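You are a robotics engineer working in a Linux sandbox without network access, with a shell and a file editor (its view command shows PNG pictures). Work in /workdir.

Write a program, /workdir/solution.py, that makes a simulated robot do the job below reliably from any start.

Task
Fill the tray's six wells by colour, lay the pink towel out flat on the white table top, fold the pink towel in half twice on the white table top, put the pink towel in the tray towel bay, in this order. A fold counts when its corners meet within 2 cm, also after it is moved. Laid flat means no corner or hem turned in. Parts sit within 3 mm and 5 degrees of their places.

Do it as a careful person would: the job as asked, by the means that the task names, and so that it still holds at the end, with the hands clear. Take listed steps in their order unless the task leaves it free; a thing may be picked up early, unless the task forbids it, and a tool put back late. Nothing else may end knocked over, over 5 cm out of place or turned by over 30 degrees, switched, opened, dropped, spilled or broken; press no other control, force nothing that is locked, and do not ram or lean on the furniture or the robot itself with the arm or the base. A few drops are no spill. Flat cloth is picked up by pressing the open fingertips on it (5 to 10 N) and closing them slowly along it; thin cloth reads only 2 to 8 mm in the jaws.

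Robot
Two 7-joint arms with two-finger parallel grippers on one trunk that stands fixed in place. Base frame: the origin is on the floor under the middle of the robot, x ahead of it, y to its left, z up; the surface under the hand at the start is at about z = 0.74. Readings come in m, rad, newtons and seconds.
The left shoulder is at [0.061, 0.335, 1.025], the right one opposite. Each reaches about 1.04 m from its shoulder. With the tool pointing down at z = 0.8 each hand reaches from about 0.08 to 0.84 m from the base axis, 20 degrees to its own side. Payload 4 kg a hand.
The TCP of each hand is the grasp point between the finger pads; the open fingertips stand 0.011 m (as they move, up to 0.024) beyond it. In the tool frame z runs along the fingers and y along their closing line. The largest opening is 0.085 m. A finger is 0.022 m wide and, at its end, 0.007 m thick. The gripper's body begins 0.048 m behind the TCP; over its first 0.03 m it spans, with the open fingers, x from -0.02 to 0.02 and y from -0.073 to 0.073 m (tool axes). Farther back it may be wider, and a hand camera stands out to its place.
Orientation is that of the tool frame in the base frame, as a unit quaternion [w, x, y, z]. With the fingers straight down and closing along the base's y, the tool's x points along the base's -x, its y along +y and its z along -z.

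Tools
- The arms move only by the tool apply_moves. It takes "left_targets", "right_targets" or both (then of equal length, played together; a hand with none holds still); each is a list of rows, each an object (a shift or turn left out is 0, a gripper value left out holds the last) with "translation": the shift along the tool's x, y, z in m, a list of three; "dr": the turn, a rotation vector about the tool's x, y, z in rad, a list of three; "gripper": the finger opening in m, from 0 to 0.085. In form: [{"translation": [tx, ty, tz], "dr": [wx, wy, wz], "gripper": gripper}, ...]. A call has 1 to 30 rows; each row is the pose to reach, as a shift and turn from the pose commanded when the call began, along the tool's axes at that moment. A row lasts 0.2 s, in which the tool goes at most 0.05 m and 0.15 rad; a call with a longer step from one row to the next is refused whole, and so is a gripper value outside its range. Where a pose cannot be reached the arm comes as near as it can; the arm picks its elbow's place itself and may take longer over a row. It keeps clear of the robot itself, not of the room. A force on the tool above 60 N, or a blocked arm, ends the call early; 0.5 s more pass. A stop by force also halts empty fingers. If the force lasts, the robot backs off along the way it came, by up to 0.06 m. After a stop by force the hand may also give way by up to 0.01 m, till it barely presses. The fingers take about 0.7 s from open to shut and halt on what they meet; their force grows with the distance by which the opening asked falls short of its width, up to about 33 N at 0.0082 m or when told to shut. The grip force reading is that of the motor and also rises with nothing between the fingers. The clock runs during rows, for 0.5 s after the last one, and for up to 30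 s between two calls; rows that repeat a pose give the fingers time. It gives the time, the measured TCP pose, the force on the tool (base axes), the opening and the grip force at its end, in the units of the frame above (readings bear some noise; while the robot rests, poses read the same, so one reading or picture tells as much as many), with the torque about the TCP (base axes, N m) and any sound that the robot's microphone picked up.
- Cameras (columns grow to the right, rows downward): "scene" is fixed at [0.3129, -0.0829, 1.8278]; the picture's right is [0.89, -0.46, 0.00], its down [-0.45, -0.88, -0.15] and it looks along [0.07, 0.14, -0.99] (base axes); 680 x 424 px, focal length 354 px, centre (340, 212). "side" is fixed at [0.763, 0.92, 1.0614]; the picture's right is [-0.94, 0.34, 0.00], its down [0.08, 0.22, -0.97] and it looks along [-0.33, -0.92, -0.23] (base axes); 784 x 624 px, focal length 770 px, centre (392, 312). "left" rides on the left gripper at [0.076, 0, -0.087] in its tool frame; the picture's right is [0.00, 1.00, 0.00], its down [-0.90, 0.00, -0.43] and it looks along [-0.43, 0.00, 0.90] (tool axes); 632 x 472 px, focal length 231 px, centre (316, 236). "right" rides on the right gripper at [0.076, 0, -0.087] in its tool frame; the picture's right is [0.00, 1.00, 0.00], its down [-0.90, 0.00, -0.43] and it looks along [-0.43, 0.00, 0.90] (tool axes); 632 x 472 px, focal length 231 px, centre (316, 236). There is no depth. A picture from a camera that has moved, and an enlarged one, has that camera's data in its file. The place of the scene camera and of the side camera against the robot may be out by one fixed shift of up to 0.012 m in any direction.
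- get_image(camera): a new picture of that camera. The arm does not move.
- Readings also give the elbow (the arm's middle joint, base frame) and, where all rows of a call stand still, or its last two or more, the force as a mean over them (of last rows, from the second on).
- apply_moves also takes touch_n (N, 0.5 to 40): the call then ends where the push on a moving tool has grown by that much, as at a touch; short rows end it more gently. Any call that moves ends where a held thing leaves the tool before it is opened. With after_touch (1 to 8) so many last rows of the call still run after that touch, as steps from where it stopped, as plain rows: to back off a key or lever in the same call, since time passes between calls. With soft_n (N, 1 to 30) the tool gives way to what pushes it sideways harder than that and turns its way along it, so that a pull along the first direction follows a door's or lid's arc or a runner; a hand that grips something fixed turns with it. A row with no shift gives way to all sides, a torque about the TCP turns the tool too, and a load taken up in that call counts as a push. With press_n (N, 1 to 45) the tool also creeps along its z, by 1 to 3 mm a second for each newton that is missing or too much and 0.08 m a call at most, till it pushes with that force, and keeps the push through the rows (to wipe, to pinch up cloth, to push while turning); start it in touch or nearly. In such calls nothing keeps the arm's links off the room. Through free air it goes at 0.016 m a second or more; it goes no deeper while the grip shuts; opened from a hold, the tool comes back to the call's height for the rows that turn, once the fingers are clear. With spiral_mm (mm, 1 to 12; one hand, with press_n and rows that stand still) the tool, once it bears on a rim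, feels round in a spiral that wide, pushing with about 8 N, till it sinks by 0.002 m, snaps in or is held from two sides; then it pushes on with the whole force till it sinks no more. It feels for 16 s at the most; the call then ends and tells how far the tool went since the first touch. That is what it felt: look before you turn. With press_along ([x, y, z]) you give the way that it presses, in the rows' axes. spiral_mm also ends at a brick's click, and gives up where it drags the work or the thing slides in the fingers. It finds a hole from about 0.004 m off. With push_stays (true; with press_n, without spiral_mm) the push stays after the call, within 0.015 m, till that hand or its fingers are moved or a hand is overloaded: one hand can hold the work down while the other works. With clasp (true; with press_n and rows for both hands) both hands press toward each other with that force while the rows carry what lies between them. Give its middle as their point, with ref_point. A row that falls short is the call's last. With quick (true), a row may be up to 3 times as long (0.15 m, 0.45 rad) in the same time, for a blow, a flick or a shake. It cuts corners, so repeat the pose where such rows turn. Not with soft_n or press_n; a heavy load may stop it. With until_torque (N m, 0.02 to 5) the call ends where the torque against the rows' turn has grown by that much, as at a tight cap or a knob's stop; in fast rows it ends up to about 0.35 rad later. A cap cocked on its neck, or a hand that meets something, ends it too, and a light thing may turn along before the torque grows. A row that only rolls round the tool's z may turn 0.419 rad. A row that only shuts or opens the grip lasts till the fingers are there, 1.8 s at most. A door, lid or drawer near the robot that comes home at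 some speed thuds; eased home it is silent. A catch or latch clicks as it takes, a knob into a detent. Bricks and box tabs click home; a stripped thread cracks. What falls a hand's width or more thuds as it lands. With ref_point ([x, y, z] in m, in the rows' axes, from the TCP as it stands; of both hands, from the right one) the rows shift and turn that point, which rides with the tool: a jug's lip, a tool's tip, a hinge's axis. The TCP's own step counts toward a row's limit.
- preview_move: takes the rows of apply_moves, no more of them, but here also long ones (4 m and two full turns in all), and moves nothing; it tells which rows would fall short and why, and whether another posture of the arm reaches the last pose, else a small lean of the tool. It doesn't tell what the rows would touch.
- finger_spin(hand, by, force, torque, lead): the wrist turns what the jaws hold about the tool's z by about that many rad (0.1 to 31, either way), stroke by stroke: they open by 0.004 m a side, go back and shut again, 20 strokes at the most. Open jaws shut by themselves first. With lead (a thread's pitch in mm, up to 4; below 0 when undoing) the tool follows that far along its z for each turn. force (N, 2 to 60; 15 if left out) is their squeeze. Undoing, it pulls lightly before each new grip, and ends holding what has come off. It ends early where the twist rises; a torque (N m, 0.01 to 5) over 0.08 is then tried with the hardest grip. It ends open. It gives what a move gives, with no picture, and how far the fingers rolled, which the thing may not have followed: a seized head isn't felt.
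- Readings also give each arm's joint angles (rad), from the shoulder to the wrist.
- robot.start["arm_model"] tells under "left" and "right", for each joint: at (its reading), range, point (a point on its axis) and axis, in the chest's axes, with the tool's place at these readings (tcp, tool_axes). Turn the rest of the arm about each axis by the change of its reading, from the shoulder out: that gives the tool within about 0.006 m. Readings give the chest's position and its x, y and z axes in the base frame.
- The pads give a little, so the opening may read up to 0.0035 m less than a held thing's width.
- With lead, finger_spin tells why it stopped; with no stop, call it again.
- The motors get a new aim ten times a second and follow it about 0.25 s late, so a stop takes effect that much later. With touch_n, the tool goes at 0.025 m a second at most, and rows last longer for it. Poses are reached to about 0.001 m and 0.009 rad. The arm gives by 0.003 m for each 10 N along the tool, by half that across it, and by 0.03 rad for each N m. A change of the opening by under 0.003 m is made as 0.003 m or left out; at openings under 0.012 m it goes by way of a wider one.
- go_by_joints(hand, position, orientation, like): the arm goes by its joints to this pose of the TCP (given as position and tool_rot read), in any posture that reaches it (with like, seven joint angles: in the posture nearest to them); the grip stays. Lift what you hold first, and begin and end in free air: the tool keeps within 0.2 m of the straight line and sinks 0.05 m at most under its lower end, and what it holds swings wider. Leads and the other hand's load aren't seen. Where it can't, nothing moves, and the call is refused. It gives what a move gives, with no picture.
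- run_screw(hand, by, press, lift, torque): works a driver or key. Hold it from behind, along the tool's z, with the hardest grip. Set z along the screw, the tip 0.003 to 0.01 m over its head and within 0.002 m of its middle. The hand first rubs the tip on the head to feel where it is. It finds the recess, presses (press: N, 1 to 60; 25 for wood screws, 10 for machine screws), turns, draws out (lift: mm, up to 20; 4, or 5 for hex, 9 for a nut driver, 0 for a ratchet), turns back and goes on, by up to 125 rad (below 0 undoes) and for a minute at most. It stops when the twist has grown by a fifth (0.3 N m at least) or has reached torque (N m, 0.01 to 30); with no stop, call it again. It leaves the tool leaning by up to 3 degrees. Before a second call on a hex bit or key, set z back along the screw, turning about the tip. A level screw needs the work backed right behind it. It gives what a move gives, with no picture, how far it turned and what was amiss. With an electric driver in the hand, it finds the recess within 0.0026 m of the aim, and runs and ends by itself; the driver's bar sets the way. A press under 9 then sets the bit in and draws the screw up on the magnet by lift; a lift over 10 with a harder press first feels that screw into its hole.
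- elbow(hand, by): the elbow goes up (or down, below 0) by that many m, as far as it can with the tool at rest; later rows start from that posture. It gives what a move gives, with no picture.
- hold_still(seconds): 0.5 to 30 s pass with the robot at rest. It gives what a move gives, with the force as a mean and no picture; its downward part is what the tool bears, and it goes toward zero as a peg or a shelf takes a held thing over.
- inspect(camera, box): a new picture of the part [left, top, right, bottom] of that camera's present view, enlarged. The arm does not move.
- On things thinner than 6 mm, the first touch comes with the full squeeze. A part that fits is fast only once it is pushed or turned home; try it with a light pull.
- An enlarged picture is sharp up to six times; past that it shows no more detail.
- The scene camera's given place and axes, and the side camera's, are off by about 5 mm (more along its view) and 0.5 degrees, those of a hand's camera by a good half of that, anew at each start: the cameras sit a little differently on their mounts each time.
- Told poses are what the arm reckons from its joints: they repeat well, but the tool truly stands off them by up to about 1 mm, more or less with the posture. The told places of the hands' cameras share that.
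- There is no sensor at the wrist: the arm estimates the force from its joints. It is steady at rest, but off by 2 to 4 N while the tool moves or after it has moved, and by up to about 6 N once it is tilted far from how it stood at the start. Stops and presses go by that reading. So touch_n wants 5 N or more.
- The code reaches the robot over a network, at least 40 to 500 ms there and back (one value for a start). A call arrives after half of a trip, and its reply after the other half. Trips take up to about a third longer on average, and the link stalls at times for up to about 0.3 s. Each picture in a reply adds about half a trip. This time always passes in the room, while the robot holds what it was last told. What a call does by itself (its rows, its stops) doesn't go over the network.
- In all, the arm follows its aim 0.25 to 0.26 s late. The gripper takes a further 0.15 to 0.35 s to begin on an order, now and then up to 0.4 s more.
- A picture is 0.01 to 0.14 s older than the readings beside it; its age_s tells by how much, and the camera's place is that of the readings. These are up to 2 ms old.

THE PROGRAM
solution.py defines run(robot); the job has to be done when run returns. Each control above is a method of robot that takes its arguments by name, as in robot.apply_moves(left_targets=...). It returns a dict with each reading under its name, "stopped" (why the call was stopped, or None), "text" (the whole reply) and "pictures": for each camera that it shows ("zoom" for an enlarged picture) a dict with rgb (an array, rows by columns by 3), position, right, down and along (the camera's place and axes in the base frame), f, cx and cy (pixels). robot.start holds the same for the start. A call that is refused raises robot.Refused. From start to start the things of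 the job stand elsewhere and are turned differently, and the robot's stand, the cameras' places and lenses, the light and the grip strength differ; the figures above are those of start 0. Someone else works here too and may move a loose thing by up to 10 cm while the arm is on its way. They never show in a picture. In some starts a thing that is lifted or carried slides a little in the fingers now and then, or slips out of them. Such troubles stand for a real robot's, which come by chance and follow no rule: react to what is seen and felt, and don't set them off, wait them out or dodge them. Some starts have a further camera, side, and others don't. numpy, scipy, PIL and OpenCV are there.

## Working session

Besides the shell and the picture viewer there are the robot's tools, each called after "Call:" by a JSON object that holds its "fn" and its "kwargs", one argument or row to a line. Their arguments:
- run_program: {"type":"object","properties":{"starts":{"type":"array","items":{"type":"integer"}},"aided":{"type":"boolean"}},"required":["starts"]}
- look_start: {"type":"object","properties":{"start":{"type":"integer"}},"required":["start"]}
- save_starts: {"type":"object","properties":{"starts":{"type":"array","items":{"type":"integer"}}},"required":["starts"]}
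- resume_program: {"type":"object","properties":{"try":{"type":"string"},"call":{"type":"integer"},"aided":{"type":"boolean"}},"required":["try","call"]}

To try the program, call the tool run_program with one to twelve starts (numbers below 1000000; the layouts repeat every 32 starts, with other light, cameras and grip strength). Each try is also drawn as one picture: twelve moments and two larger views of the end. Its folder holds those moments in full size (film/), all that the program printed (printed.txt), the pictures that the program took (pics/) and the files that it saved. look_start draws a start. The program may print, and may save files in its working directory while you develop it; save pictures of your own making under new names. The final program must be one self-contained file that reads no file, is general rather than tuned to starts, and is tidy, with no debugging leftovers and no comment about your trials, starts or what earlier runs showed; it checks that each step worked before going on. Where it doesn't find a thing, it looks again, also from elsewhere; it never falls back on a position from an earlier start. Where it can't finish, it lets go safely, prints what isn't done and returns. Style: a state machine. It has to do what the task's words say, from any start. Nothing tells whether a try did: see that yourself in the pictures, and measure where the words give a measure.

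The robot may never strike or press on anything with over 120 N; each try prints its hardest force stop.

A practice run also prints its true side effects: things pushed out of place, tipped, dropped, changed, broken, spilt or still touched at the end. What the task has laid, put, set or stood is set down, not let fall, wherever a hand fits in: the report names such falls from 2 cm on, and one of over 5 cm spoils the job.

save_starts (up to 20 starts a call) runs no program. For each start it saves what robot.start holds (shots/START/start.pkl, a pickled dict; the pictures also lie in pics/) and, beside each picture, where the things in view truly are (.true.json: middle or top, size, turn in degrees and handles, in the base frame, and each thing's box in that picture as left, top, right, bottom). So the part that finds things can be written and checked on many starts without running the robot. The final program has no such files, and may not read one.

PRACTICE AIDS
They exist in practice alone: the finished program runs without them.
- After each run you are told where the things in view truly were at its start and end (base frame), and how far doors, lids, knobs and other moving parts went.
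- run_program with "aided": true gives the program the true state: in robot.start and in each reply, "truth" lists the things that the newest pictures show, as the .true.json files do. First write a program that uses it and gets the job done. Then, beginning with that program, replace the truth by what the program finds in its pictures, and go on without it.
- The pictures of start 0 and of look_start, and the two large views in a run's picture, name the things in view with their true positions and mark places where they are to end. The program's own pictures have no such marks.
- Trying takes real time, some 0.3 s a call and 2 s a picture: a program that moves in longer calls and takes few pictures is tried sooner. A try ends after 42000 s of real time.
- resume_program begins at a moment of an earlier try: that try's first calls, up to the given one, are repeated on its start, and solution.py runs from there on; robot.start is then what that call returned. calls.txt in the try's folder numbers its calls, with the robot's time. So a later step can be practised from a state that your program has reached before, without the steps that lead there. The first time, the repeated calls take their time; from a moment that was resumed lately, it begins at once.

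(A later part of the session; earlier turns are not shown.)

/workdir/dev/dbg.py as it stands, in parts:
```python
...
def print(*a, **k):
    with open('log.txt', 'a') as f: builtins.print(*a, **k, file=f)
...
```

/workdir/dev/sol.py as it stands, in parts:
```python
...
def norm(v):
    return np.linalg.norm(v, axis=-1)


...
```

Call:
{"fn": "run_program", "kwargs": {
  "starts": [32,34,36,38,41,44,46,48,52,55,56,60],
  "aided": true
}}

```text
start 32: the program ran to its end; ended at 1646 s after 1138 calls; force stops 0; side effects: none; picture: runs/075_start32/film.png
truly, at the start (base frame, m): green mask cup middle [0.521, 0.371, 0.763], turned -109.0 degrees; orange scrub pot middle [0.536, 0.263, 0.765], turned -120.0 degrees; blue toner flask middle [0.519, 0.06, 0.783], turned -178.0 degrees; black charcoal tub middle [0.4, 0.101, 0.766], turned 156.0 degrees; red balm stick middle [0.407, 0.015, 0.771], turned -91.0 degrees; purple face roller middle [0.727, 0.457, 0.796], turned 141.0 degrees; pink towel middle [0.701, 0.247, 0.758], its own corners [[0.716, 0.259, 0.743], [0.82, 0.229, 0.743], [0.614, 0.176, 0.743], [0.686, 0.359, 0.748]], 37% lying open; white table top top [0.558, -0.206, 0.74], turned 90.0 degrees; tray towel bay top [0.34, 0.275, 0.745], turned 90.0 degrees; roller holder middle [0.598, 0.444, 0.753], turned -90.0 degrees; facial tray middle [0.34, 0.319, 0.752], turned -90.0 degrees
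truly, at the end (base frame, m): green mask cup middle [0.414, 0.423, 0.768], turned -94.0 degrees; orange scrub pot middle [0.352, 0.442, 0.77], turned -89.0 degrees; blue toner flask middle [0.31, 0.401, 0.788], turned -178.0 degrees; black charcoal tub middle [0.254, 0.417, 0.771], turned -129.0 degrees; red balm stick middle [0.293, 0.449, 0.776], turned 93.0 degrees; purple face roller middle [0.362, 0.395, 0.801], turned -165.0 degrees; pink towel middle [0.355, 0.262, 0.76], its own corners [[0.417, 0.183, 0.754], [0.424, 0.233, 0.749], [0.429, 0.204, 0.748], [0.418, 0.183, 0.748]], 24% lying open; white table top top [0.558, -0.206, 0.74], turned 90.0 degrees; tray towel bay top [0.34, 0.275, 0.745], turned 90.0 degrees; facial tray middle [0.34, 0.319, 0.752], turned -90.0 degrees; folded grey t-shirt middle [0.412, -0.74, 0.769], turned -89.0 degrees; folded grey t-shirt middle [0.429, -0.735, 0.749], turned -91.0 degrees; roller holder middle [0.598, 0.444, 0.753], turned -90.0 degrees

start 34: the program ran to its end; ended at 321 s after 206 calls; force stops 0; side effects: none; picture: runs/075_start34/film.png
truly, at the start (base frame, m): green mask cup middle [0.526, 0.43, 0.763], turned -87.0 degrees; orange scrub pot middle [0.552, 0.327, 0.765], turned 77.0 degrees; blue toner flask middle [0.341, 0.08, 0.783], turned 14.0 degrees; black charcoal tub middle [0.594, 0.09, 0.766], turned 93.0 degrees; red balm stick middle [0.507, 0.145, 0.771], turned 171.0 degrees; purple face roller middle [0.556, 0.195, 0.796], turned -64.0 degrees; pink towel middle [0.714, 0.216, 0.758], its own corners [[0.73, 0.227, 0.743], [0.829, 0.185, 0.749], [0.621, 0.145, 0.743], [0.685, 0.343, 0.743]], 37% lying open; white table top top [0.558, -0.206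, 0.74], turned 90.0 degrees; tray towel bay top [0.34, 0.275, 0.745], turned 90.0 degrees; roller holder middle [0.598, 0.443, 0.753], turned -90.0 degrees; facial tray middle [0.34, 0.319, 0.752], turned -90.0 degrees
truly, at the end (base frame, m):

start 36: the program ran to its end; ended at 1414 s after 877 calls; force stops 0; side effects: none; picture: runs/075_start36/film.png
truly, at the start (base frame, m): green mask cup middle [0.558, 0.133, 0.763], turned 152.0 degrees; orange scrub pot middle [0.569, 0.326, 0.765], turned -94.0 degrees; blue toner flask middle [0.492, 0.012, 0.783], turned -157.0 degrees; black charcoal tub middle [0.584, 0.264, 0.766], turned 23.0 degrees; red balm stick middle [0.368, -0.005, 0.771], turned 34.0 degrees; purple face roller middle [0.745, 0.424, 0.796], turned -105.0 degrees; pink towel middle [0.818, 0.198, 0.759], its own corners [[0.832, 0.202, 0.743], [0.936, 0.191, 0.744], [0.729, 0.123, 0.743], [0.797, 0.305, 0.749]], 37% lying open; white table top top [0.608, -0.256, 0.74], turned 90.0 degrees; tray towel bay top [0.39, 0.225, 0.745], turned 90.0 degrees; facial tray middle [0.39, 0.269, 0.752], turned -90.0 degrees; roller holder middle [0.648, 0.393, 0.753], turned -90.0 degrees
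truly, at the end (base frame, m): green mask cup middle [0.464, 0.374, 0.768], turned 168.0 degrees; orange scrub pot middle [0.403, 0.393, 0.77], turned -80.0 degrees; blue toner flask middle [0.36, 0.351, 0.788], turned -157.0 degrees; black charcoal tub middle [0.306, 0.367, 0.771], turned 67.0 degrees; red balm stick middle [0.342, 0.399, 0.776], turned -124.0 degrees; purple face roller middle [0.412, 0.345, 0.801], turned 180.0 degrees; pink towel middle [0.396, 0.219, 0.763], its own corners [[0.472, 0.175, 0.748], [0.467, 0.147, 0.774], [0.464, 0.146, 0.762], [0.458, 0.137, 0.748]], 24% lying open; white table top top [0.608, -0.256, 0.74], turned 90.0 degrees; tray towel bay top [0.39, 0.225, 0.745], turned 90.0 degrees; facial tray middle [0.39, 0.269, 0.752], turned -90.0 degrees; folded grey t-shirt middle [0.462, -0.79, 0.769], turned -89.0 degrees; folded grey t-shirt middle [0.479, -0.785, 0.749], turned -91.0 degrees; roller holder middle [0.648, 0.393, 0.753], turned -90.0 degrees

start 38: the program ran to its end; ended at 1327 s after 865 calls; force stops 0; side effects: none; picture: runs/075_start38/film.png
truly, at the start (base frame, m): green mask cup middle [0.497, 0.355, 0.763], turned -88.0 degrees; orange scrub pot middle [0.496, 0.273, 0.765], turned -115.0 degrees; blue toner flask middle [0.565, 0.095, 0.783], turned -26.0 degrees; black charcoal tub middle [0.632, -0.067, 0.766], turned 56.0 degrees; red balm stick middle [0.593, 0.023, 0.771], turned 32.0 degrees; purple face roller middle [0.766, 0.399, 0.796], turned -25.0 degrees; pink towel middle [0.757, 0.214, 0.758], its own corners [[0.774, 0.225, 0.743], [0.871, 0.178, 0.744], [0.646, 0.139, 0.743], [0.734, 0.339, 0.744]], 37% lying open; white table top top [0.558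, -0.256, 0.74], turned 90.0 degrees; tray towel bay top [0.34, 0.225, 0.745], turned 90.0 degrees; roller holder middle [0.598, 0.393, 0.753], turned -90.0 degrees; facial tray middle [0.34, 0.269, 0.752], turned -90.0 degrees; folded grey t-shirt middle [0.412, -0.79, 0.769], turned -89.0 degrees; folded grey t-shirt middle [0.429, -0.785, 0.749], turned -91.0 degrees
truly, at the end (base frame, m): green mask cup middle [0.497, 0.355, 0.763], turned -88.0 degrees; orange scrub pot middle [0.496, 0.273, 0.765], turned -115.0 degrees; blue toner flask middle [0.565, 0.095, 0.783], turned -26.0 degrees; black charcoal tub middle [0.253, 0.366, 0.771], turned 42.0 degrees; red balm stick middle [0.386, -0.193, 0.751], turned 96.0 degrees; purple face roller middle [0.766, 0.399, 0.796], turned -25.0 degrees; pink towel middle [0.512, -0.079, 0.744], its own corners [[0.658, -0.245, 0.747], [0.35, -0.223, 0.766], [0.368, 0.091, 0.747], [0.677, 0.063, 0.745]], 99% lying open; white table top top [0.558, -0.256, 0.74], turned 90.0 degrees; tray towel bay top [0.339, 0.224, 0.745], turned 90.0 degrees; roller holder middle [0.598, 0.393, 0.753], turned -90.0 degrees; facial tray middle [0.339, 0.268, 0.752], turned -90.0 degrees

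start 41: the program ran to its end; ended at 1323 s after 755 calls; force stops 0; side effects: none; picture: runs/075_start41/film.png
truly, at the start (base frame, m): green mask cup middle [0.5, 0.358, 0.763], turned -94.0 degrees; orange scrub pot middle [0.562, 0.266, 0.765], turned -179.0 degrees; blue toner flask middle [0.537, 0.144, 0.783], turned -68.0 degrees; black charcoal tub middle [0.49, -0.073, 0.766], turned -114.0 degrees; red balm stick middle [0.533, 0.008, 0.771], turned 6.0 degrees; purple face roller middle [0.732, 0.35, 0.796], turned 13.0 degrees; pink towel middle [0.724, 0.131, 0.759], its own corners [[0.738, 0.145, 0.743], [0.842, 0.105, 0.749], [0.62, 0.026, 0.743], [0.678, 0.264, 0.743]], 38% lying open; white table top top [0.558, -0.306, 0.74], turned 90.0 degrees; tray towel bay top [0.34, 0.175, 0.745], turned 90.0 degrees; facial tray middle [0.34, 0.219, 0.752], turned -90.0 degrees; roller holder middle [0.598, 0.344, 0.753], turned -90.0 degrees
truly, at the end (base frame, m): green mask cup middle [0.414, 0.323, 0.768], turned -95.0 degrees; orange scrub pot middle [0.352, 0.343, 0.77], turned -164.0 degrees; blue toner flask middle [0.31, 0.301, 0.788], turned -79.0 degrees; black charcoal tub middle [0.254, 0.317, 0.771], turned -67.0 degrees; red balm stick middle [0.292, 0.348, 0.776], turned 111.0 degrees; purple face roller middle [0.362, 0.298, 0.802], turned 0.0 degrees; pink towel middle [0.463, -0.129, 0.752], its own corners [[0.414, -0.183, 0.748], [0.301, -0.198, 0.743], [0.545, -0.13, 0.743], [0.65, -0.023, 0.743]], 44% lying open; white table top top [0.558, -0.306, 0.74], turned 90.0 degrees; tray towel bay top [0.34, 0.175, 0.745], turned 90.0 degrees; folded grey t-shirt middle [0.412, -0.84, 0.769], turned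 -89.0 degrees; folded grey t-shirt middle [0.429, -0.835, 0.749], turned -91.0 degrees; roller holder middle [0.598, 0.344, 0.753], turned -90.0 degrees; facial tray middle [0.34, 0.219, 0.752], turned -90.0 degrees

start 44: the program ran to its end; ended at 1315 s after 836 calls; force stops 0; side effects: none; picture: runs/075_start44/film.png
truly, at the start (base frame, m): green mask cup middle [0.505, 0.393, 0.763], turned -90.0 degrees; orange scrub pot middle [0.569, 0.311, 0.765], turned -40.0 degrees; blue toner flask middle [0.569, 0.08, 0.783], turned 176.0 degrees; black charcoal tub middle [0.46, -0.049, 0.766], turned 107.0 degrees; red balm stick middle [0.501, 0.251, 0.771], turned 82.0 degrees; purple face roller middle [0.665, 0.413, 0.796], turned -84.0 degrees; pink towel middle [0.728, 0.18, 0.759], its own corners [[0.739, 0.187, 0.743], [0.842, 0.149, 0.748], [0.622, 0.072, 0.743], [0.695, 0.309, 0.743]], 37% lying open; white table top top [0.558, -0.256, 0.74], turned 90.0 degrees; tray towel bay top [0.34, 0.225, 0.745], turned 90.0 degrees; roller holder middle [0.598, 0.393, 0.753], turned -90.0 degrees; facial tray middle [0.34, 0.269, 0.752], turned -90.0 degrees
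truly, at the end (base frame, m): green mask cup middle [0.413, 0.374, 0.768], turned -102.0 degrees; orange scrub pot middle [0.351, 0.392, 0.77], turned -25.0 degrees; blue toner flask middle [0.31, 0.351, 0.788], turned 176.0 degrees; black charcoal tub middle [0.254, 0.366, 0.771], turned 167.0 degrees; red balm stick middle [0.262, 0.396, 0.775], turned 67.0 degrees; purple face roller middle [0.362, 0.345, 0.801], turned 180.0 degrees; pink towel middle [0.489, -0.137, 0.75], its own corners [[0.601, -0.07, 0.748], [0.664, -0.238, 0.748], [0.354, -0.213, 0.743], [0.298, -0.088, 0.746]], 60% lying open; white table top top [0.558, -0.256, 0.74], turned 90.0 degrees; tray towel bay top [0.34, 0.225, 0.745], turned 90.0 degrees

start 46: the program ran to its end; ended at 1460 s after 1013 calls; force stops 0; side effects: none; picture: runs/075_start46/film.png
truly, at the start (base frame, m): green mask cup middle [0.501, 0.341, 0.763], turned -113.0 degrees; orange scrub pot middle [0.516, 0.254, 0.765], turned -119.0 degrees; blue toner flask middle [0.421, -0.048, 0.783], turned 82.0 degrees; black charcoal tub middle [0.321, -0.031, 0.766], turned 110.0 degrees; red balm stick middle [0.535, 0.073, 0.771], turned -42.0 degrees; purple face roller middle [0.688, 0.444, 0.796], turned 19.0 degrees; pink towel middle [0.746, 0.203, 0.758], its own corners [[0.758, 0.215, 0.743], [0.856, 0.173, 0.746], [0.652, 0.129, 0.743], [0.703, 0.324, 0.743]], 35% lying open; white table top top [0.558, -0.256, 0.74], turned 90.0 degrees; tray towel bay top [0.34, 0.225, 0.745], turned 90.0 degrees; facial tray middle [0.34, 0.269, 0.752], turned -90.0 degrees; roller holder middle [0.598, 0.393, 0.753], turned -90.0 degrees
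truly, at the end (base frame, m): green mask cup middle [0.414, 0.373, 0.768], turned -113.0 degrees; orange scrub pot middle [0.352, 0.392, 0.77], turned -89.0 degrees; blue toner flask middle [0.311, 0.351, 0.788], turned 97.0 degrees; black charcoal tub middle [0.52, -0.272, 0.757], turned -122.0 degrees; red balm stick middle [0.292, 0.398, 0.776], turned 3.0 degrees; purple face roller middle [0.362, 0.345, 0.801], turned 0.0 degrees; pink towel middle [0.351, 0.196, 0.767], its own corners [[0.421, 0.146, 0.766], [0.418, 0.153, 0.748], [0.42, 0.138, 0.75], [0.421, 0.133, 0.756]], 19% lying open; white table top top [0.558, -0.256, 0.74], turned 90.0 degrees; tray towel bay top [0.34, 0.225, 0.745], turned 90.0 degrees; facial tray middle [0.34, 0.269, 0.752], turned -90.0 degrees; folded grey t-shirt middle [0.412, -0.79, 0.769], turned -89.0 degrees; folded grey t-shirt middle [0.429, -0.785, 0.749], turned -91.0 degrees; roller holder middle [0.598, 0.393, 0.753], turned -90.0 degrees

start 48: the program ran to its end; ended at 1311 s after 958 calls; force stops 0; side effects: none; picture: runs/075_start48/film.png
truly, at the start (base frame, m): green mask cup middle [0.559, 0.335, 0.763], turned 115.0 degrees; orange scrub pot middle [0.565, 0.212, 0.765], turned 90.0 degrees; blue toner flask middle [0.7, -0.043, 0.783], turned 0.0 degrees; black charcoal tub middle [0.637, -0.018, 0.766], turned -179.0 degrees; red balm stick middle [0.515, -0.053, 0.771], turned 52.0 degrees; purple face roller middle [0.697, 0.376, 0.796], turned 14.0 degrees; pink towel middle [0.763, 0.166, 0.758], its own corners [[0.773, 0.176, 0.743], [0.874, 0.125, 0.748], [0.655, 0.101, 0.743], [0.749, 0.292, 0.743]], 38% lying open; white table top top [0.608, -0.306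, 0.74], turned 90.0 degrees; tray towel bay top [0.39, 0.175, 0.745], turned 90.0 degrees; facial tray middle [0.39, 0.219, 0.752], turned -90.0 degrees; roller holder middle [0.648, 0.343, 0.753], turned -90.0 degrees
truly, at the end (base frame, m): green mask cup middle [0.464, 0.323, 0.768], turned 116.0 degrees; orange scrub pot middle [0.402, 0.343, 0.77], turned 114.0 degrees; blue toner flask middle [0.36, 0.301, 0.788], turned -13.0 degrees; black charcoal tub middle [0.305, 0.316, 0.771], turned -60.0 degrees; red balm stick middle [0.341, 0.349, 0.776], turned 173.0 degrees; purple face roller middle [0.411, 0.295, 0.801], turned 0.0 degrees; pink towel middle [0.483, -0.183, 0.747], its own corners [[0.344, -0.023, 0.754], [0.534, -0.132, 0.743], [0.612, -0.365, 0.752], [0.493, -0.1, 0.743]], 60% lying open; white table top top [0.608, -0.306, 0.74], turned 90.0 degrees; tray towel bay top [0.39, 0.175, 0.745], turned 90.0 degrees; facial tray middle [0.39, 0.219, 0.752], turned -90.0 degrees

start 52: the program ran to its end; ended at 1532 s after 1120 calls; force stops 0; side effects: none; picture: runs/075_start52/film.png
truly, at the start (base frame, m): green mask cup middle [0.565, 0.381, 0.763], turned -90.0 degrees; orange scrub pot middle [0.634, 0.318, 0.765], turned -91.0 degrees; blue toner flask middle [0.561, 0.131, 0.783], turned 2.0 degrees; black charcoal tub middle [0.587, 0.083, 0.766], turned -96.0 degrees; red balm stick middle [0.381, 0.009, 0.771], turned 51.0 degrees; purple face roller middle [0.804, 0.364, 0.796], turned 163.0 degrees; pink towel middle [0.781, 0.204, 0.759], its own corners [[0.79, 0.216, 0.743], [0.891, 0.165, 0.747], [0.676, 0.138, 0.743], [0.759, 0.334, 0.743]], 37% lying open; white table top top [0.608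, -0.256, 0.74], turned 90.0 degrees; tray towel bay top [0.39, 0.225, 0.745], turned 90.0 degrees; facial tray middle [0.39, 0.269, 0.752], turned -90.0 degrees; roller holder middle [0.648, 0.394, 0.753], turned -90.0 degrees
truly, at the end (base frame, m): green mask cup middle [0.464, 0.374, 0.768], turned -90.0 degrees; orange scrub pot middle [0.402, 0.392, 0.77], turned -62.0 degrees; blue toner flask middle [0.361, 0.351, 0.788], turned -13.0 degrees; black charcoal tub middle [0.306, 0.367, 0.771], turned -50.0 degrees; red balm stick middle [0.341, 0.399, 0.776], turned 175.0 degrees; purple face roller middle [0.412, 0.345, 0.801], turned -180.0 degrees; pink towel middle [0.404, 0.242, 0.761], its own corners [[0.471, 0.182, 0.765], [0.471, 0.174, 0.748], [0.471, 0.171, 0.753], [0.472, 0.167, 0.759]], 24% lying open; white table top top [0.608, -0.256, 0.74], turned 90.0 degrees; tray towel bay top [0.39, 0.225, 0.745], turned 90.0 degrees; facial tray middle [0.39, 0.269, 0.752], turned -90.0 degrees; folded grey t-shirt middle [0.462, -0.79, 0.769], turned -89.0 degrees; folded grey t-shirt middle [0.479, -0.785, 0.749], turned -91.0 degrees; roller holder middle [0.648, 0.394, 0.753], turned -90.0 degrees

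start 55: the program ran to its end; ended at 1338 s after 779 calls; force stops 0; side effects: none; picture: runs/075_start55/film.png
truly, at the start (base frame, m): green mask cup middle [0.561, 0.341, 0.763], turned -151.0 degrees; orange scrub pot middle [0.584, 0.161, 0.765], turned -79.0 degrees; blue toner flask middle [0.504, 0.021, 0.783], turned -41.0 degrees; black charcoal tub middle [0.519, -0.051, 0.766], turned -156.0 degrees; red balm stick middle [0.556, 0.272, 0.771], turned -169.0 degrees; purple face roller middle [0.78, 0.369, 0.796], turned -158.0 degrees; pink towel middle [0.796, 0.207, 0.758], its own corners [[0.803, 0.219, 0.743], [0.908, 0.18, 0.746], [0.694, 0.099, 0.743], [0.752, 0.336, 0.743]], 35% lying open; white table top top [0.608, -0.256, 0.74], turned 90.0 degrees; tray towel bay top [0.39, 0.225, 0.745], turned 90.0 degrees; facial tray middle [0.39, 0.269, 0.752], turned -90.0 degrees; roller holder middle [0.648, 0.393, 0.753], turned -90.0 degrees
truly, at the end (base frame, m): green mask cup middle [0.586, 0.329, 0.763], turned -151.0 degrees; orange scrub pot middle [0.402, 0.392, 0.77], turned -48.0 degrees; blue toner flask middle [0.36, 0.351, 0.788], turned -41.0 degrees; black charcoal tub middle [0.305, 0.366, 0.771], turned -112.0 degrees; red balm stick middle [0.342, 0.399, 0.776], turned -154.0 degrees; purple face roller middle [0.544, -0.012, 0.748], turned -79.0 degrees; pink towel middle [0.489, -0.039, 0.753], its own corners [[0.625, 0.073, 0.743], [0.317, 0.066, 0.743], [0.421, -0.059, 0.743], [0.669, -0.075, 0.754]], 60% lying open; white table top top [0.608, -0.256, 0.74], turned 90.0 degrees; tray towel bay top [0.39, 0.224, 0.745], turned 90.0 degrees; facial tray middle [0.39, 0.268, 0.752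], turned -90.0 degrees; roller holder middle [0.648, 0.393, 0.753], turned -90.0 degrees

start 56: the program ran to its end; ended at 1424 s after 1076 calls; force stops 0; side effects: none; picture: runs/075_start56/film.png
truly, at the start (base frame, m): green mask cup middle [0.554, 0.418, 0.763], turned 139.0 degrees; orange scrub pot middle [0.545, 0.336, 0.765], turned -76.0 degrees; blue toner flask middle [0.718, 0.095, 0.783], turned -138.0 degrees; black charcoal tub middle [0.552, 0.027, 0.766], turned -38.0 degrees; red balm stick middle [0.665, 0.064, 0.771], turned 38.0 degrees; purple face roller middle [0.613, 0.283, 0.796], turned 13.0 degrees; pink towel middle [0.785, 0.217, 0.759], its own corners [[0.797, 0.225, 0.743], [0.896, 0.179, 0.747], [0.674, 0.115, 0.743], [0.757, 0.348, 0.743]], 37% lying open; white table top top [0.608, -0.256, 0.74], turned 90.0 degrees; tray towel bay top [0.39, 0.225, 0.745], turned 90.0 degrees; facial tray middle [0.39, 0.269, 0.752], turned -90.0 degrees; roller holder middle [0.648, 0.394, 0.753], turned -90.0 degrees
truly, at the end (base frame, m): green mask cup middle [0.464, 0.374, 0.768], turned 108.0 degrees; orange scrub pot middle [0.402, 0.393, 0.77], turned -76.0 degrees; blue toner flask middle [0.361, 0.351, 0.788], turned -1.0 degrees; black charcoal tub middle [0.305, 0.367, 0.771], turned -9.0 degrees; red balm stick middle [0.342, 0.399, 0.776], turned 83.0 degrees; purple face roller middle [0.412, 0.348, 0.802], turned 0.0 degrees; pink towel middle [0.395, 0.201, 0.762], its own corners [[0.465, 0.141, 0.767], [0.467, 0.136, 0.748], [0.467, 0.132, 0.754], [0.466, 0.128, 0.76]], 23% lying open; white table top top [0.608, -0.256, 0.74], turned 90.0 degrees; tray towel bay top [0.39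, 0.225, 0.745], turned 90.0 degrees; facial tray middle [0.39, 0.269, 0.752], turned -90.0 degrees; roller holder middle [0.648, 0.394, 0.753], turned -90.0 degrees

start 60: the program ran to its end; ended at 1509 s after 1023 calls; force stops 0; side effects: none; picture: runs/075_start60/film.png
truly, at the start (base frame, m): green mask cup middle [0.512, 0.254, 0.763], turned -98.0 degrees; orange scrub pot middle [0.713, 0.306, 0.765], turned -133.0 degrees; blue toner flask middle [0.354, -0.058, 0.783], turned -121.0 degrees; black charcoal tub middle [0.571, -0.105, 0.766], turned -60.0 degrees; red balm stick middle [0.525, 0.115, 0.771], turned -65.0 degrees; purple face roller middle [0.608, 0.355, 0.796], turned -142.0 degrees; pink towel middle [0.744, 0.077, 0.758], its own corners [[0.759, 0.084, 0.743], [0.855, 0.031, 0.746], [0.639, 0.014, 0.743], [0.729, 0.208, 0.743]], 38% lying open; white table top top [0.558, -0.356, 0.74], turned 90.0 degrees; tray towel bay top [0.34, 0.125, 0.745], turned 90.0 degrees; roller holder middle [0.598, 0.294, 0.753], turned -90.0 degrees; facial tray middle [0.34, 0.169, 0.752], turned -90.0 degrees
truly, at the end (base frame, m): green mask cup middle [0.414, 0.273, 0.768], turned -97.0 degrees; orange scrub pot middle [0.352, 0.293, 0.77], turned -119.0 degrees; blue toner flask middle [0.31, 0.251, 0.788], turned -92.0 degrees; black charcoal tub middle [0.254, 0.266, 0.771], turned -90.0 degrees; red balm stick middle [0.292, 0.298, 0.776], turned 25.0 degrees; purple face roller middle [0.362, 0.244, 0.801], turned 165.0 degrees; pink towel middle [0.349, 0.093, 0.765], its own corners [[0.419, 0.029, 0.754], [0.422, 0.025, 0.763], [0.419, 0.038, 0.766], [0.414, 0.028, 0.748]], 22% lying open; white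 table top top [0.558, -0.356, 0.74], turned 90.0 degrees; tray towel bay top [0.34, 0.125, 0.745], turned 90.0 degrees; facial tray middle [0.34, 0.169, 0.752], turned -90.0 degrees; folded grey t-shirt middle [0.412, -0.89, 0.769], turned -89.0 degrees; roller holder middle [0.598, 0.294, 0.753], turned -90.0 degrees; folded grey t-shirt middle [0.429, -0.885, 0.749], turned -91.0 degrees
```

```bash
cd /workdir/runs
cat > ../dev/f6.py <<'EOF'
import glob,re,sys,numpy as np
def pts(l):
    t=l.split('|')[0].split()[3:]; return {t[i]:np.array(t[i+1:i+4],float) for i in range(0,16,4)}
def gap(p): c=np.array(list(p.values())); return np.linalg.norm(c[:,None]-c,axis=-1).max()
def arr(s): return np.array(s.split(),float)
rows=[]
for f in sorted(glob.glob(sys.argv[1]+'/log.txt')):
    cur=None
    for l in open(f):
        if 'VARIANT' in l: cur=dict(n=f.split('start')[1][:-8],v=l.split('VARIANT')[1].split()); rows.append(cur)
        elif cur is None: continue
        elif 'TELL' in l and l.split()[1] in('before','pinched3','held3','stowed','undone'): cur[l.split()[1]]=pts(l); cur['w'+l.split()[1]]=min(map(float,re.findall(r' w([\d.]+)',l)))
        elif 'in bay' in l: cur['bay']=[arr(x) for x in re.findall(r'\[([^\[\]]*)\]',l)[1:]]
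        elif 'packet?' in l and 'pk' not in cur: cur['pk']=[arr(x) for x in re.findall(r'\[([^\[\]]*)\]',l)[1:]]
        elif '==' in l: cur=None
if __name__=='__main__':
  for r in sorted(rows,key=lambda r:(r['v'][4],r['v'][3],r['v'][2])):
    s='%s c%s W%.0f R%.0f %s P%s w%.1f'%(r['n'],r['v'][0],float(r['v'][2])*1e3,float(r['v'][3])*1e3,r['v'][4],r['v'][5][0],r.get('wpinched3',0))
    e=r.get('stowed') or r.get('undone')
    if e:
        s+=' gap %.0f>%.0f'%(gap(r['before']),gap(e))
        d={k:(e[k]-r['before'][k])[1] for k in e}; s+=' dy'+''.join(' %.0f'%(d[k]-d['Tl']) for k in('Br','Tr','Bl'))
    if 'pk' in r: s+=' off %.0f %.0f L %.0f hi %.2f %.2f'%(*r['bay'][1],r['pk'][0][[0,2]].mean(),*r['pk'][1][2:])
    elif 'undone' in r: s+=' UNDONE'
    print(s)
EOF
python3 ../dev/f6.py '075_*'
```

```text
41 c2 W72 R0 half P8 w20.2 gap 21>24 dy -2 0 -2 off 2 -12 L 150 hi 0.02 0.00
48 c2 W78 R0 half P4 w18.9 gap 19>29 dy 14 13 -8 off 1 0 L 144 hi 0.27 0.16
32 c2 W66 R16 half P4 w15.1 gap 17>18 dy 1 0 -2 UNDONE
41 c7 W66 R16 half P8 w18.4 gap 25>63 dy 46 3 -4 off -7 -13 L 121 hi 0.35 0.15
32 c3 W72 R16 half P4 w20.9 gap 20>19 dy -3 -1 1 off -2 -18 L 134 hi 0.33 0.18
46 c4 W72 R16 half P8 w24.8 gap 23>19 dy 1 0 3 off 4 -21 L 134 hi 0.48 0.32
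52 c0 W72 R16 half P4 w17.7 gap 16>18 dy -5 0 -1 off -2 11 L 154 hi 0.18 0.00
60 c1 W72 R16 half P4 w24.8 gap 21>21 dy 1 3 2 off 3 -17 L 147 hi 0.37 0.11
41 c5 W78 R16 half P4 w21.6 gap 19>21 dy 3 -4 -5 off -0 -10 L 131 hi 0.29 0.15
48 c0 W78 R16 half P8 w20.0 gap 17>18 dy 0 5 1 off 2 -8 L 166 hi 0.10 0.03
32 c0 W66 R32 half P8 w16.3 gap 18>17 dy 1 1 -6 UNDONE
60 c1 W66 R32 half P4 w21.6 gap 20>20 dy 0 0 6 off 3 -3 L 162 hi 0.03 0.00
36 c0 W78 R32 half P8 w20.1 gap 27>40 dy 25 -4 -2 off 1 -6 L 148 hi 0.10 0.00
32 c1 W66 R0 old P4 w15.6 gap 17>17 dy 0 0 -2 UNDONE
32 c7 W66 R0 old P8 w13.2 gap 29>32 dy 3 -1 -4 UNDONE
32 c7 W72 R0 old P8 w24.5 gap 23>22 dy -10 -3 -3 off -0 -16 L 115 hi 0.40 0.26
41 c1 W72 R0 old P4 w20.2 gap 22>21 dy 2 6 -4 off 0 3 L 151 hi 0.09 0.00
44 c3 W72 R0 old P4 w40.7 gap 31>72 dy 13 13 -34 off 3 -11 L 114 hi 0.47 0.26
46 c7 W72 R0 old P4 w23.6 gap 26>31 dy 25 2 1 off 1 -4 L 112 hi 0.38 0.24
36 c1 W78 R0 old P8 w23.1 gap 25>37 dy 24 0 -2 off 5 6 L 135 hi 0.32 0.16
46 c1 W78 R0 old P8 w19.3 gap 17>18 dy -1 -2 3 off 5 -2 L 158 hi 0.30 0.12
41 c4 W66 R16 old P4 w19.4 gap 20>19 dy -2 2 -1 off -1 14 L 146 hi 0.12 0.01
46 c3 W66 R16 old P4 w25.6 gap 19>23 dy -3 -3 1 off 4 3 L 120 hi 0.38 0.24
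48 c3 W66 R16 old P4 w22.7 gap 29>63 dy 35 34 11 off 2 -5 L 125 hi 0.43 0.24
41 c3 W72 R16 old P8 w18.7 gap 24>20 dy -2 -1 4 off -1 13 L 146 hi 0.10 0.01
46 c2 W72 R16 old P8 w18.7 gap 18>19 dy 0 3 -3 off 4 12 L 134 hi 0.40 0.27
60 c2 W72 R16 old P8 w22.1 gap 21>21 dy -6 -5 -6 off 2 7 L 125 hi 0.37 0.24
32 c5 W78 R16 old P8 w21.6 gap 18>17 dy 1 0 -1 off 1 1 L 115 hi 0.38 0.26
46 c0 W78 R16 old P4 w18.0 gap 20>17 dy -2 3 2 off 3 14 L 159 hi 0.26 0.10
52 c1 W78 R16 old P4 w17.7 gap 18>19 dy 4 4 6 off 6 18 L 153 hi 0.23 0.00
60 c2 W78 R16 old P8 w25.5 gap 20>19 dy 1 -1 -3 off 7 7 L 144 hi 0.36 0.09
32 c1 W66 R32 old P8 w19.9 gap 19>19 dy 2 -1 1 off -6 18 L 128 hi 0.24 0.14
32 c4 W66 R32 old P8 w18.7 gap 19>18 dy 4 2 1 off 2 10 L 127 hi 0.31 0.18
60 c0 W66 R32 old P8 w17.9 gap 21>20 dy -4 2 -4 off 0 23 L 147 hi 0.21 0.00
44 c0 W72 R32 old P8 w21.6 gap 26>24 dy -2 0 -7 off 3 22 L 136 hi 0.35 0.23
46 c6 W72 R32 old P8 w22.3 gap 22>26 dy 2 2 -2 off 2 22 L 115 hi 0.42 0.28
32 c0 W78 R32 old P4 w17.3 gap 20>19 dy -6 2 -3 off 0 18 L 135 hi 0.33 0.21
48 c1 W78 R32 old P4 w19.2 gap 18>19 dy 1 3 2 off 7 21 L 158 hi 0.06 0.00
56 c0 W78 R32 old P8 w18.8 gap 23>85 dy 85 56 2 off 6 14 L 146 hi 0.23 0.05
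32 c6 W66 R0 taut P8 w12.5 gap 26>29 dy 5 1 1 UNDONE
46 c8 W66 R0 taut P8 w27.2 gap 31>22 dy -10 0 -2 off 3 -31 L 121 hi 0.44 0.22
32 c6 W72 R0 taut P8 w40.1 gap 17>23 dy 10 2 1 off 3 -25 L 136 hi 0.56 0.35
32 c4 W72 R0 taut P4 w16.1 gap 21>24 dy 4 1 0 UNDONE
44 c1 W72 R0 taut P8 w26.0 gap 24>30 dy 1 4 4 off 5 -19 L 144 hi 0.32 0.12
36 c0 W78 R0 taut P8 w20.4 gap 23>25 dy 3 -2 -6 off 0 -13 L 159 hi 0.02 0.00
56 c2 W78 R0 taut P8 w19.5 gap 18>47 dy 33 1 -1 off 6 -16 L 161 hi 0.07 0.00
32 c2 W66 R16 taut P4 w19.9 gap 19>20 dy 1 -2 1 off -4 -31 L 139 hi 0.29 0.13
32 c8 W66 R16 taut P8 w24.0 gap 22>22 dy -1 -1 6 off 3 -32 L 134 hi 0.55 0.29
41 c0 W66 R16 taut P4 w15.5 gap 23>22 dy -1 1 -4 UNDONE
56 c1 W66 R16 taut P8 w17.5 gap 21>18 dy 3 -1 -1 off 2 -10 L 161 hi 0.11 0.05
60 c0 W66 R16 taut P8 w17.7 gap 19>21 dy 0 4 0 off -1 -13 L 154 hi 0.12 0.00
32 c5 W72 R16 taut P4 w16.3 gap 24>26 dy 3 1 0 UNDONE
60 c3 W72 R16 taut P4 w22.3 gap 19>19 dy 0 1 1 off 4 -29 L 139 hi 0.44 0.22
32 c3 W78 R16 taut P8 w16.1 gap 18>21 dy 4 4 0 UNDONE
60 c4 W78 R16 taut P4 w25.3 gap 19>36 dy 14 6 -19 off -1 -20 L 119 hi 0.39 0.22
46 c5 W66 R32 taut P4 w22.9 gap 19>22 dy -4 -2 0 off 3 -20 L 144 hi 0.40 0.14
32 c8 W72 R32 taut P4 w18.5 gap 32>51 dy 20 7 0 off 9 -14 L 153 hi 0.06 0.00
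44 c2 W72 R32 taut P4 w23.5 gap 30>31 dy 25 13 -2 off 3 -16 L 129 hi 0.42 0.23
56 c0 W72 R32 taut P8 w20.5 gap 19>21 dy -1 2 1 off 7 -16 L 161 hi 0.03 0.00
56 c0 W72 R32 taut P8 w20.5
60 c3 W72 R32 taut P8 w24.4 gap 21>21 dy -3 -2 2 off 3 -29 L 143 hi 0.45 0.26
41 c6 W78 R32 taut P8 w20.5 gap 21>25 dy 5 2 2 off -0 -34 L 136 hi 0.26 0.13
```

```bash
cd /workdir/dev; wc src/*; cat build.py; cat ed.py; cat dbg.py; ls ../runs | tail -20
```

```text
    68    240   1791 src/00_head.py
   203   1083   9335 src/10_motion.py
   259   1635  13212 src/20_vision.py
   319   1820  15357 src/30_things.py
   126    816   6470 src/35_astray.py
   404   2275  21248 src/40_wells.py
   168   1089   9816 src/45_rescue.py
   203   1382  11181 src/50_relief.py
   364   2150  19093 src/60_spread.py
   316   2124  18693 src/70_fold.py
    67    309   3255 src/90_job.py
  2497  14923 129451 total
import glob,sys
src=''.join(open(f).read() for f in sorted(glob.glob('/workdir/dev/src/*.py')))
open('/workdir/dev/sol.py','w').write(src)
if len(sys.argv)>1:
    open('/workdir/solution.py','w').write(src+''.join('\n\n'+open('/workdir/dev/'+a).read() for a in sys.argv[1:] if a!='final'))
"""usage: python3 ed.py <<< blocks:  @@ file / old text / ==> / new text"""
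import sys, glob
text = sys.stdin.read(); files = {}
for block in text.split('\n@@ ')[1:] if not text.startswith('@@ ') else ('\n' + text).split('\n@@ ')[1:]:
    name, rest = block.split('\n', 1); f = glob.glob('/workdir/dev/src/' + name.strip() + '*')[0]
    old, new = (rest + '\n').split('\n==>\n'); new = new.rstrip('\n') if not new.endswith('<<\n') and not new.endswith('<<\n\n') else new.rstrip('\n')[:-2]
    s = files.get(f) or open(f).read()
    if '\n...\n' in old:
        a, b = old.split('\n...\n'); assert s.count(a) == 1, (f, a, s.count(a)); i = s.index(a); j = s.index(b, i + len(a)) + len(b); s = s[:i] + new + s[j:]
    else:
        assert s.count(old) == 1, (f, old, s.count(old)); s = s.replace(old, new)
    files[f] = s
for f, s in files.items(): open(f, 'w').write(s)
print('edited', len(files))
np.set_printoptions(precision=4, suppress=True, linewidth=200)
ROBOT = None
import builtins
def print(*a, **k):
    with open('log.txt', 'a') as f: builtins.print(*a, **k, file=f)
def note(*a):
    print(f"[{JOB.arms.reading['time']:6.1f}]", *[round(float(x), 4) if isinstance(x, (float, np.floating)) else x for x in a])
class Spy:
    def __init__(self, robot):
        self._r = robot; self.start = robot.start; self.Refused = robot.Refused; self.truth = {}; self.n = 0; self.aided = 'truth' in robot.start
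        self._see(robot.start)
    def _see(self, r):
        for t in r.get('truth', []) or []: self.truth[t['name']] = t
    def __getattr__(self, name):
        def call(**k):
            r = getattr(self._r, name)(**k); self.n += 1; self._see(r)
            snd = [l for l in r['text'].split('\n') if 'sound' in l.lower() or 'heard' in l.lower()]
            if snd: print('   SOUND', self.n, snd)
            if r.get('stopped') and 'as much as was asked' not in r['stopped']: print('   STOP', self.n, r['stopped'])
            if 'out of reach' in r['text']: print('   REACH', self.n, [l for l in r['text'].split('\n') if 'out of reach' in l])
            return r
        return call
def terr(part):
    t = [v for k, v in ROBOT.truth.items() if k.startswith(part.kind.colour)]
    if not t: return ''
    t = t[0]
    return 'err ' + str(((part.at(part.kind.height / 2) - t['centre']) * 1000).round(1)) + (' TILT %s' % t['tilt'] if t['tilt'] else '')
import pickle, time
NK = 0
def plain(o):
    if isinstance(o, View): return dict(rgb=np.clip(o.raw, 0, 255).astype(np.uint8), f=o.f, cx=o.centre[0], cy=o.centre[1], position=o.place, right=o.axes[:, 0], down=o.axes[:, 1], along=o.axes[:, 2], white=o.white, hidden=np.packbits(o.hidden > 0))
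    if isinstance(o, Tray): return dict(top=o.top, rot=o.rot, wells=o.wells)
    if isinstance(o, list): return [plain(x) for x in o]
    return o
_vinit = View.__init__
def _vi(self, picture, *a, **k):
    _vinit(self, picture, *a, **k); self.raw = picture['rgb']
View.__init__ = _vi
def stash(tag, **things):
    global NK
    NK += 1
    if ROBOT.aided: ROBOT.get_image(camera='scene')
    things = {k: plain(v) for k, v in things.items()}
    things.update(truth=dict(ROBOT.truth), call=ROBOT.n, ids=dict(IDS), mount=JOB.eyes.mount, tray_=plain(JOB.wells.tray), place=JOB.spreader.place, folder={k: v for k, v in vars(JOB.folder).items() if k not in ('cloth', 'arms', 'eyes')})
    pickle.dump(things, open(f'k{NK:02d}_{tag}.pkl', 'wb'))
    t = ROBOT.truth.get('pink towel')
    print('   KEEP', NK, tag, 'call', ROBOT.n, t and t['lies_open'])
def keep(relief, low, high):
    stash('relief', views=relief.views, low=low, high=high)
def peek(tag):
    if 'side' in ROBOT.start['pictures']: ROBOT.get_image(camera='side')
def tell(tag):
    if ROBOT.aided:
        ROBOT.get_image(camera='scene')
        r = JOB.arms.reading
        print('   TELL', tag, ROBOT.n, ' '.join(f'{k} {v[0]*1000:.0f} {v[1]*1000:.0f} {v[2]*1000-740:.0f}' for k, v in TC().items()), '|', *[f"{r[h + '_position'][0]*1000:.0f} {r[h + '_position'][1]*1000:.0f} w{r[h + '_grip_width']*1000:.1f}" for h in HANDS])
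USE_TRUTH = False
IDS = {}
def ident(corners):
    if ROBOT.aided:
        c = np.array(ROBOT.truth['pink towel']['own_corners'])
        IDS.update(zip(('Tr', 'Tl', 'Bl', 'Br'), norm(c[None, :, :2] - corners[:, None]).argmin(1).tolist()))
def TC():
    return {k: np.array(ROBOT.truth['pink towel']['own_corners'][i]) for k, i in IDS.items()}
def hook2(gap): return gap
def hook(hand, view, guess, outward, layers, reach, found):
    stash('corner', views=[view], hand=hand, guess=guess, outward=outward, layers=layers, reach=reach, found=found)
    if not ROBOT.aided: return found
    true = TC()['Bl' if layers >= 3 else 'BT'[layers - 1] + hand[0]]
    print('   HOOK', hand, layers, 'true-guess', (outward @ (true[:2] - guess) * 1000).round(1), 'z', true[2], 'found-true', [(outward @ (f - true[:2]) * 1000).round(1) for f in found])
    if not found or norm(found[0] - true[:2]) > 0.007: print('   VISION MISS')
    return found
def revive(path):
    d = pickle.load(open(path, 'rb'))
    JOB.eyes.mount.update(d['mount']); JOB.wells.tray = Tray(**d['tray_']); JOB.spreader.place = d['place']; JOB.spreader.tray = JOB.wells.tray
    IDS.update(d.get('ids', {}))
    JOB.wells.seated = {c: np.eye(3) for c in KINDS}
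    for h in HANDS: JOB.arms.opening[h] = JOB.arms.width(h)
    for k, v in d.get('folder', {}).items(): setattr(JOB.folder, k, v)
    if 'low' in d:
        views = []
        for p in d['views']:
            v = View(p, p['white']); v.hidden = np.unpackbits(p['hidden'])[:v.height * v.width].reshape(v.height, v.width) * np.uint8(255); views.append(v)
        JOB.cloth.latest = Relief(views, d['low'], d['high'], 0.74); JOB.cloth.towel_at = JOB.cloth.latest.middle
073_start10
073_start14
073_start20
073_start24
073_start28
073_start31
073_start5
074_start19
075_start32
075_start34
075_start36
075_start38
075_start41
075_start44
075_start46
075_start48
075_start52
075_start55
075_start56
075_start60
```

```bash
cd /workdir/dev; cat src/90_job.py; cat r1.py; cat r2.py
```

```text
# ------------------------------------------------------------------ the state machine

class Job:
    def __init__(self, robot):
        self.arms = Arms(robot)
        self.eyes = Eyes(robot, self.arms)
        self.wells = wells = WellFiller(self.arms, self.eyes)
        self.rescuer = rescuer = Rescuer(wells)
        self.cloth = ClothHands(self.arms, self.eyes)
        self.spreader = spreader = Spreader(self.cloth)
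        self.folder = folder = Folder(self.cloth)
        # state: (what it does, the state that follows a setback, how often it may be entered)
        self.states = {
            "prepare": (self.prepare, "prepare", 2),
            "locate tray": (wells.locate_tray, "locate tray", 4),
            "survey": (wells.survey, "survey", 10),
            "choose": (wells.choose, "search", 40),
            "approach": (wells.approach, "search", 50),
            "grasp": (wells.grasp, "set down", 40),
            "carry": (wells.carry, "set down", 60),
            "insert": (wells.insert, "set down", 50),
            "release": (wells.release, "search", 20),
            "check wells": (wells.check, "search", 12),
            "search": (rescuer.search, "search", 30),
            "pick up": (rescuer.pick_up, "set down", 20),
            "set down": (rescuer.set_down, "set down", 30),
            "find room": (lambda: spreader.find_room(wells.tray), "find room", 3),
            "look at towel": (spreader.look, "look at towel", 60),
            "spread by one": (spreader.by_one, "put down", 40),
            "spread by two": (spreader.by_two, "put down", 40),
            "take out": (spreader.take_out, "put down", 8),
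            "put down": (spreader.put_down, "look at towel", 20),
            "first fold": (lambda: folder.first_fold(spreader.place), "put down", 6),
            "check first fold": (folder.check_first, "look at towel", 6),
            "compare corners": (folder.compare_corners, "look at towel", 30),
            "match corners": (folder.match_corners, "put down", 25),
            "second fold": (folder.second_fold, "put down", 16),
            "stroke": (folder.stroke, "check second fold", 16),
            "check second fold": (folder.check_second, "look at towel", 26),
            "stow": (lambda: folder.stow(wells.tray), "put down", 6),
            "check bay": (lambda: folder.check_bay(wells.tray), "look at towel", 6),

        }

    def prepare(self):
        """Brings both arms into their easy posture, the right one out of the way."""
        for hand, xy in (("right", (0.40, -0.45)), ("left", (0.45, 0.30))):
            self.arms.swing(hand, Pose(at_height(xy, TABLE_Z + 0.30), self.arms.middle_yaw(hand, xy)))
        return "locate tray"


    def run(self, state="prepare"):
        visits = dict.fromkeys(self.states, 0)
        while state != "done":
            action, after_setback, allowed = self.states[state]
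            visits[state] += 1
            if visits[state] > allowed:
                print("given up in", state)
                return
            note('==', state, self.wells.target)
            try:
                state = action()
            except Setback as setback:
                print(f"{state}: {setback}")
                state = after_setback
def run(robot):
    global JOB, ROBOT
    ROBOT = Spy(robot)
    JOB = Job(ROBOT)
    JOB.run()
    print('calls', ROBOT.n)
_run = run
def run(robot):
    global LIMIT
    LIMIT = robot.start['time'] + 170
    _run(robot, 'stow', '/workdir/runs/069_start19/k20_corner.pkl')
```

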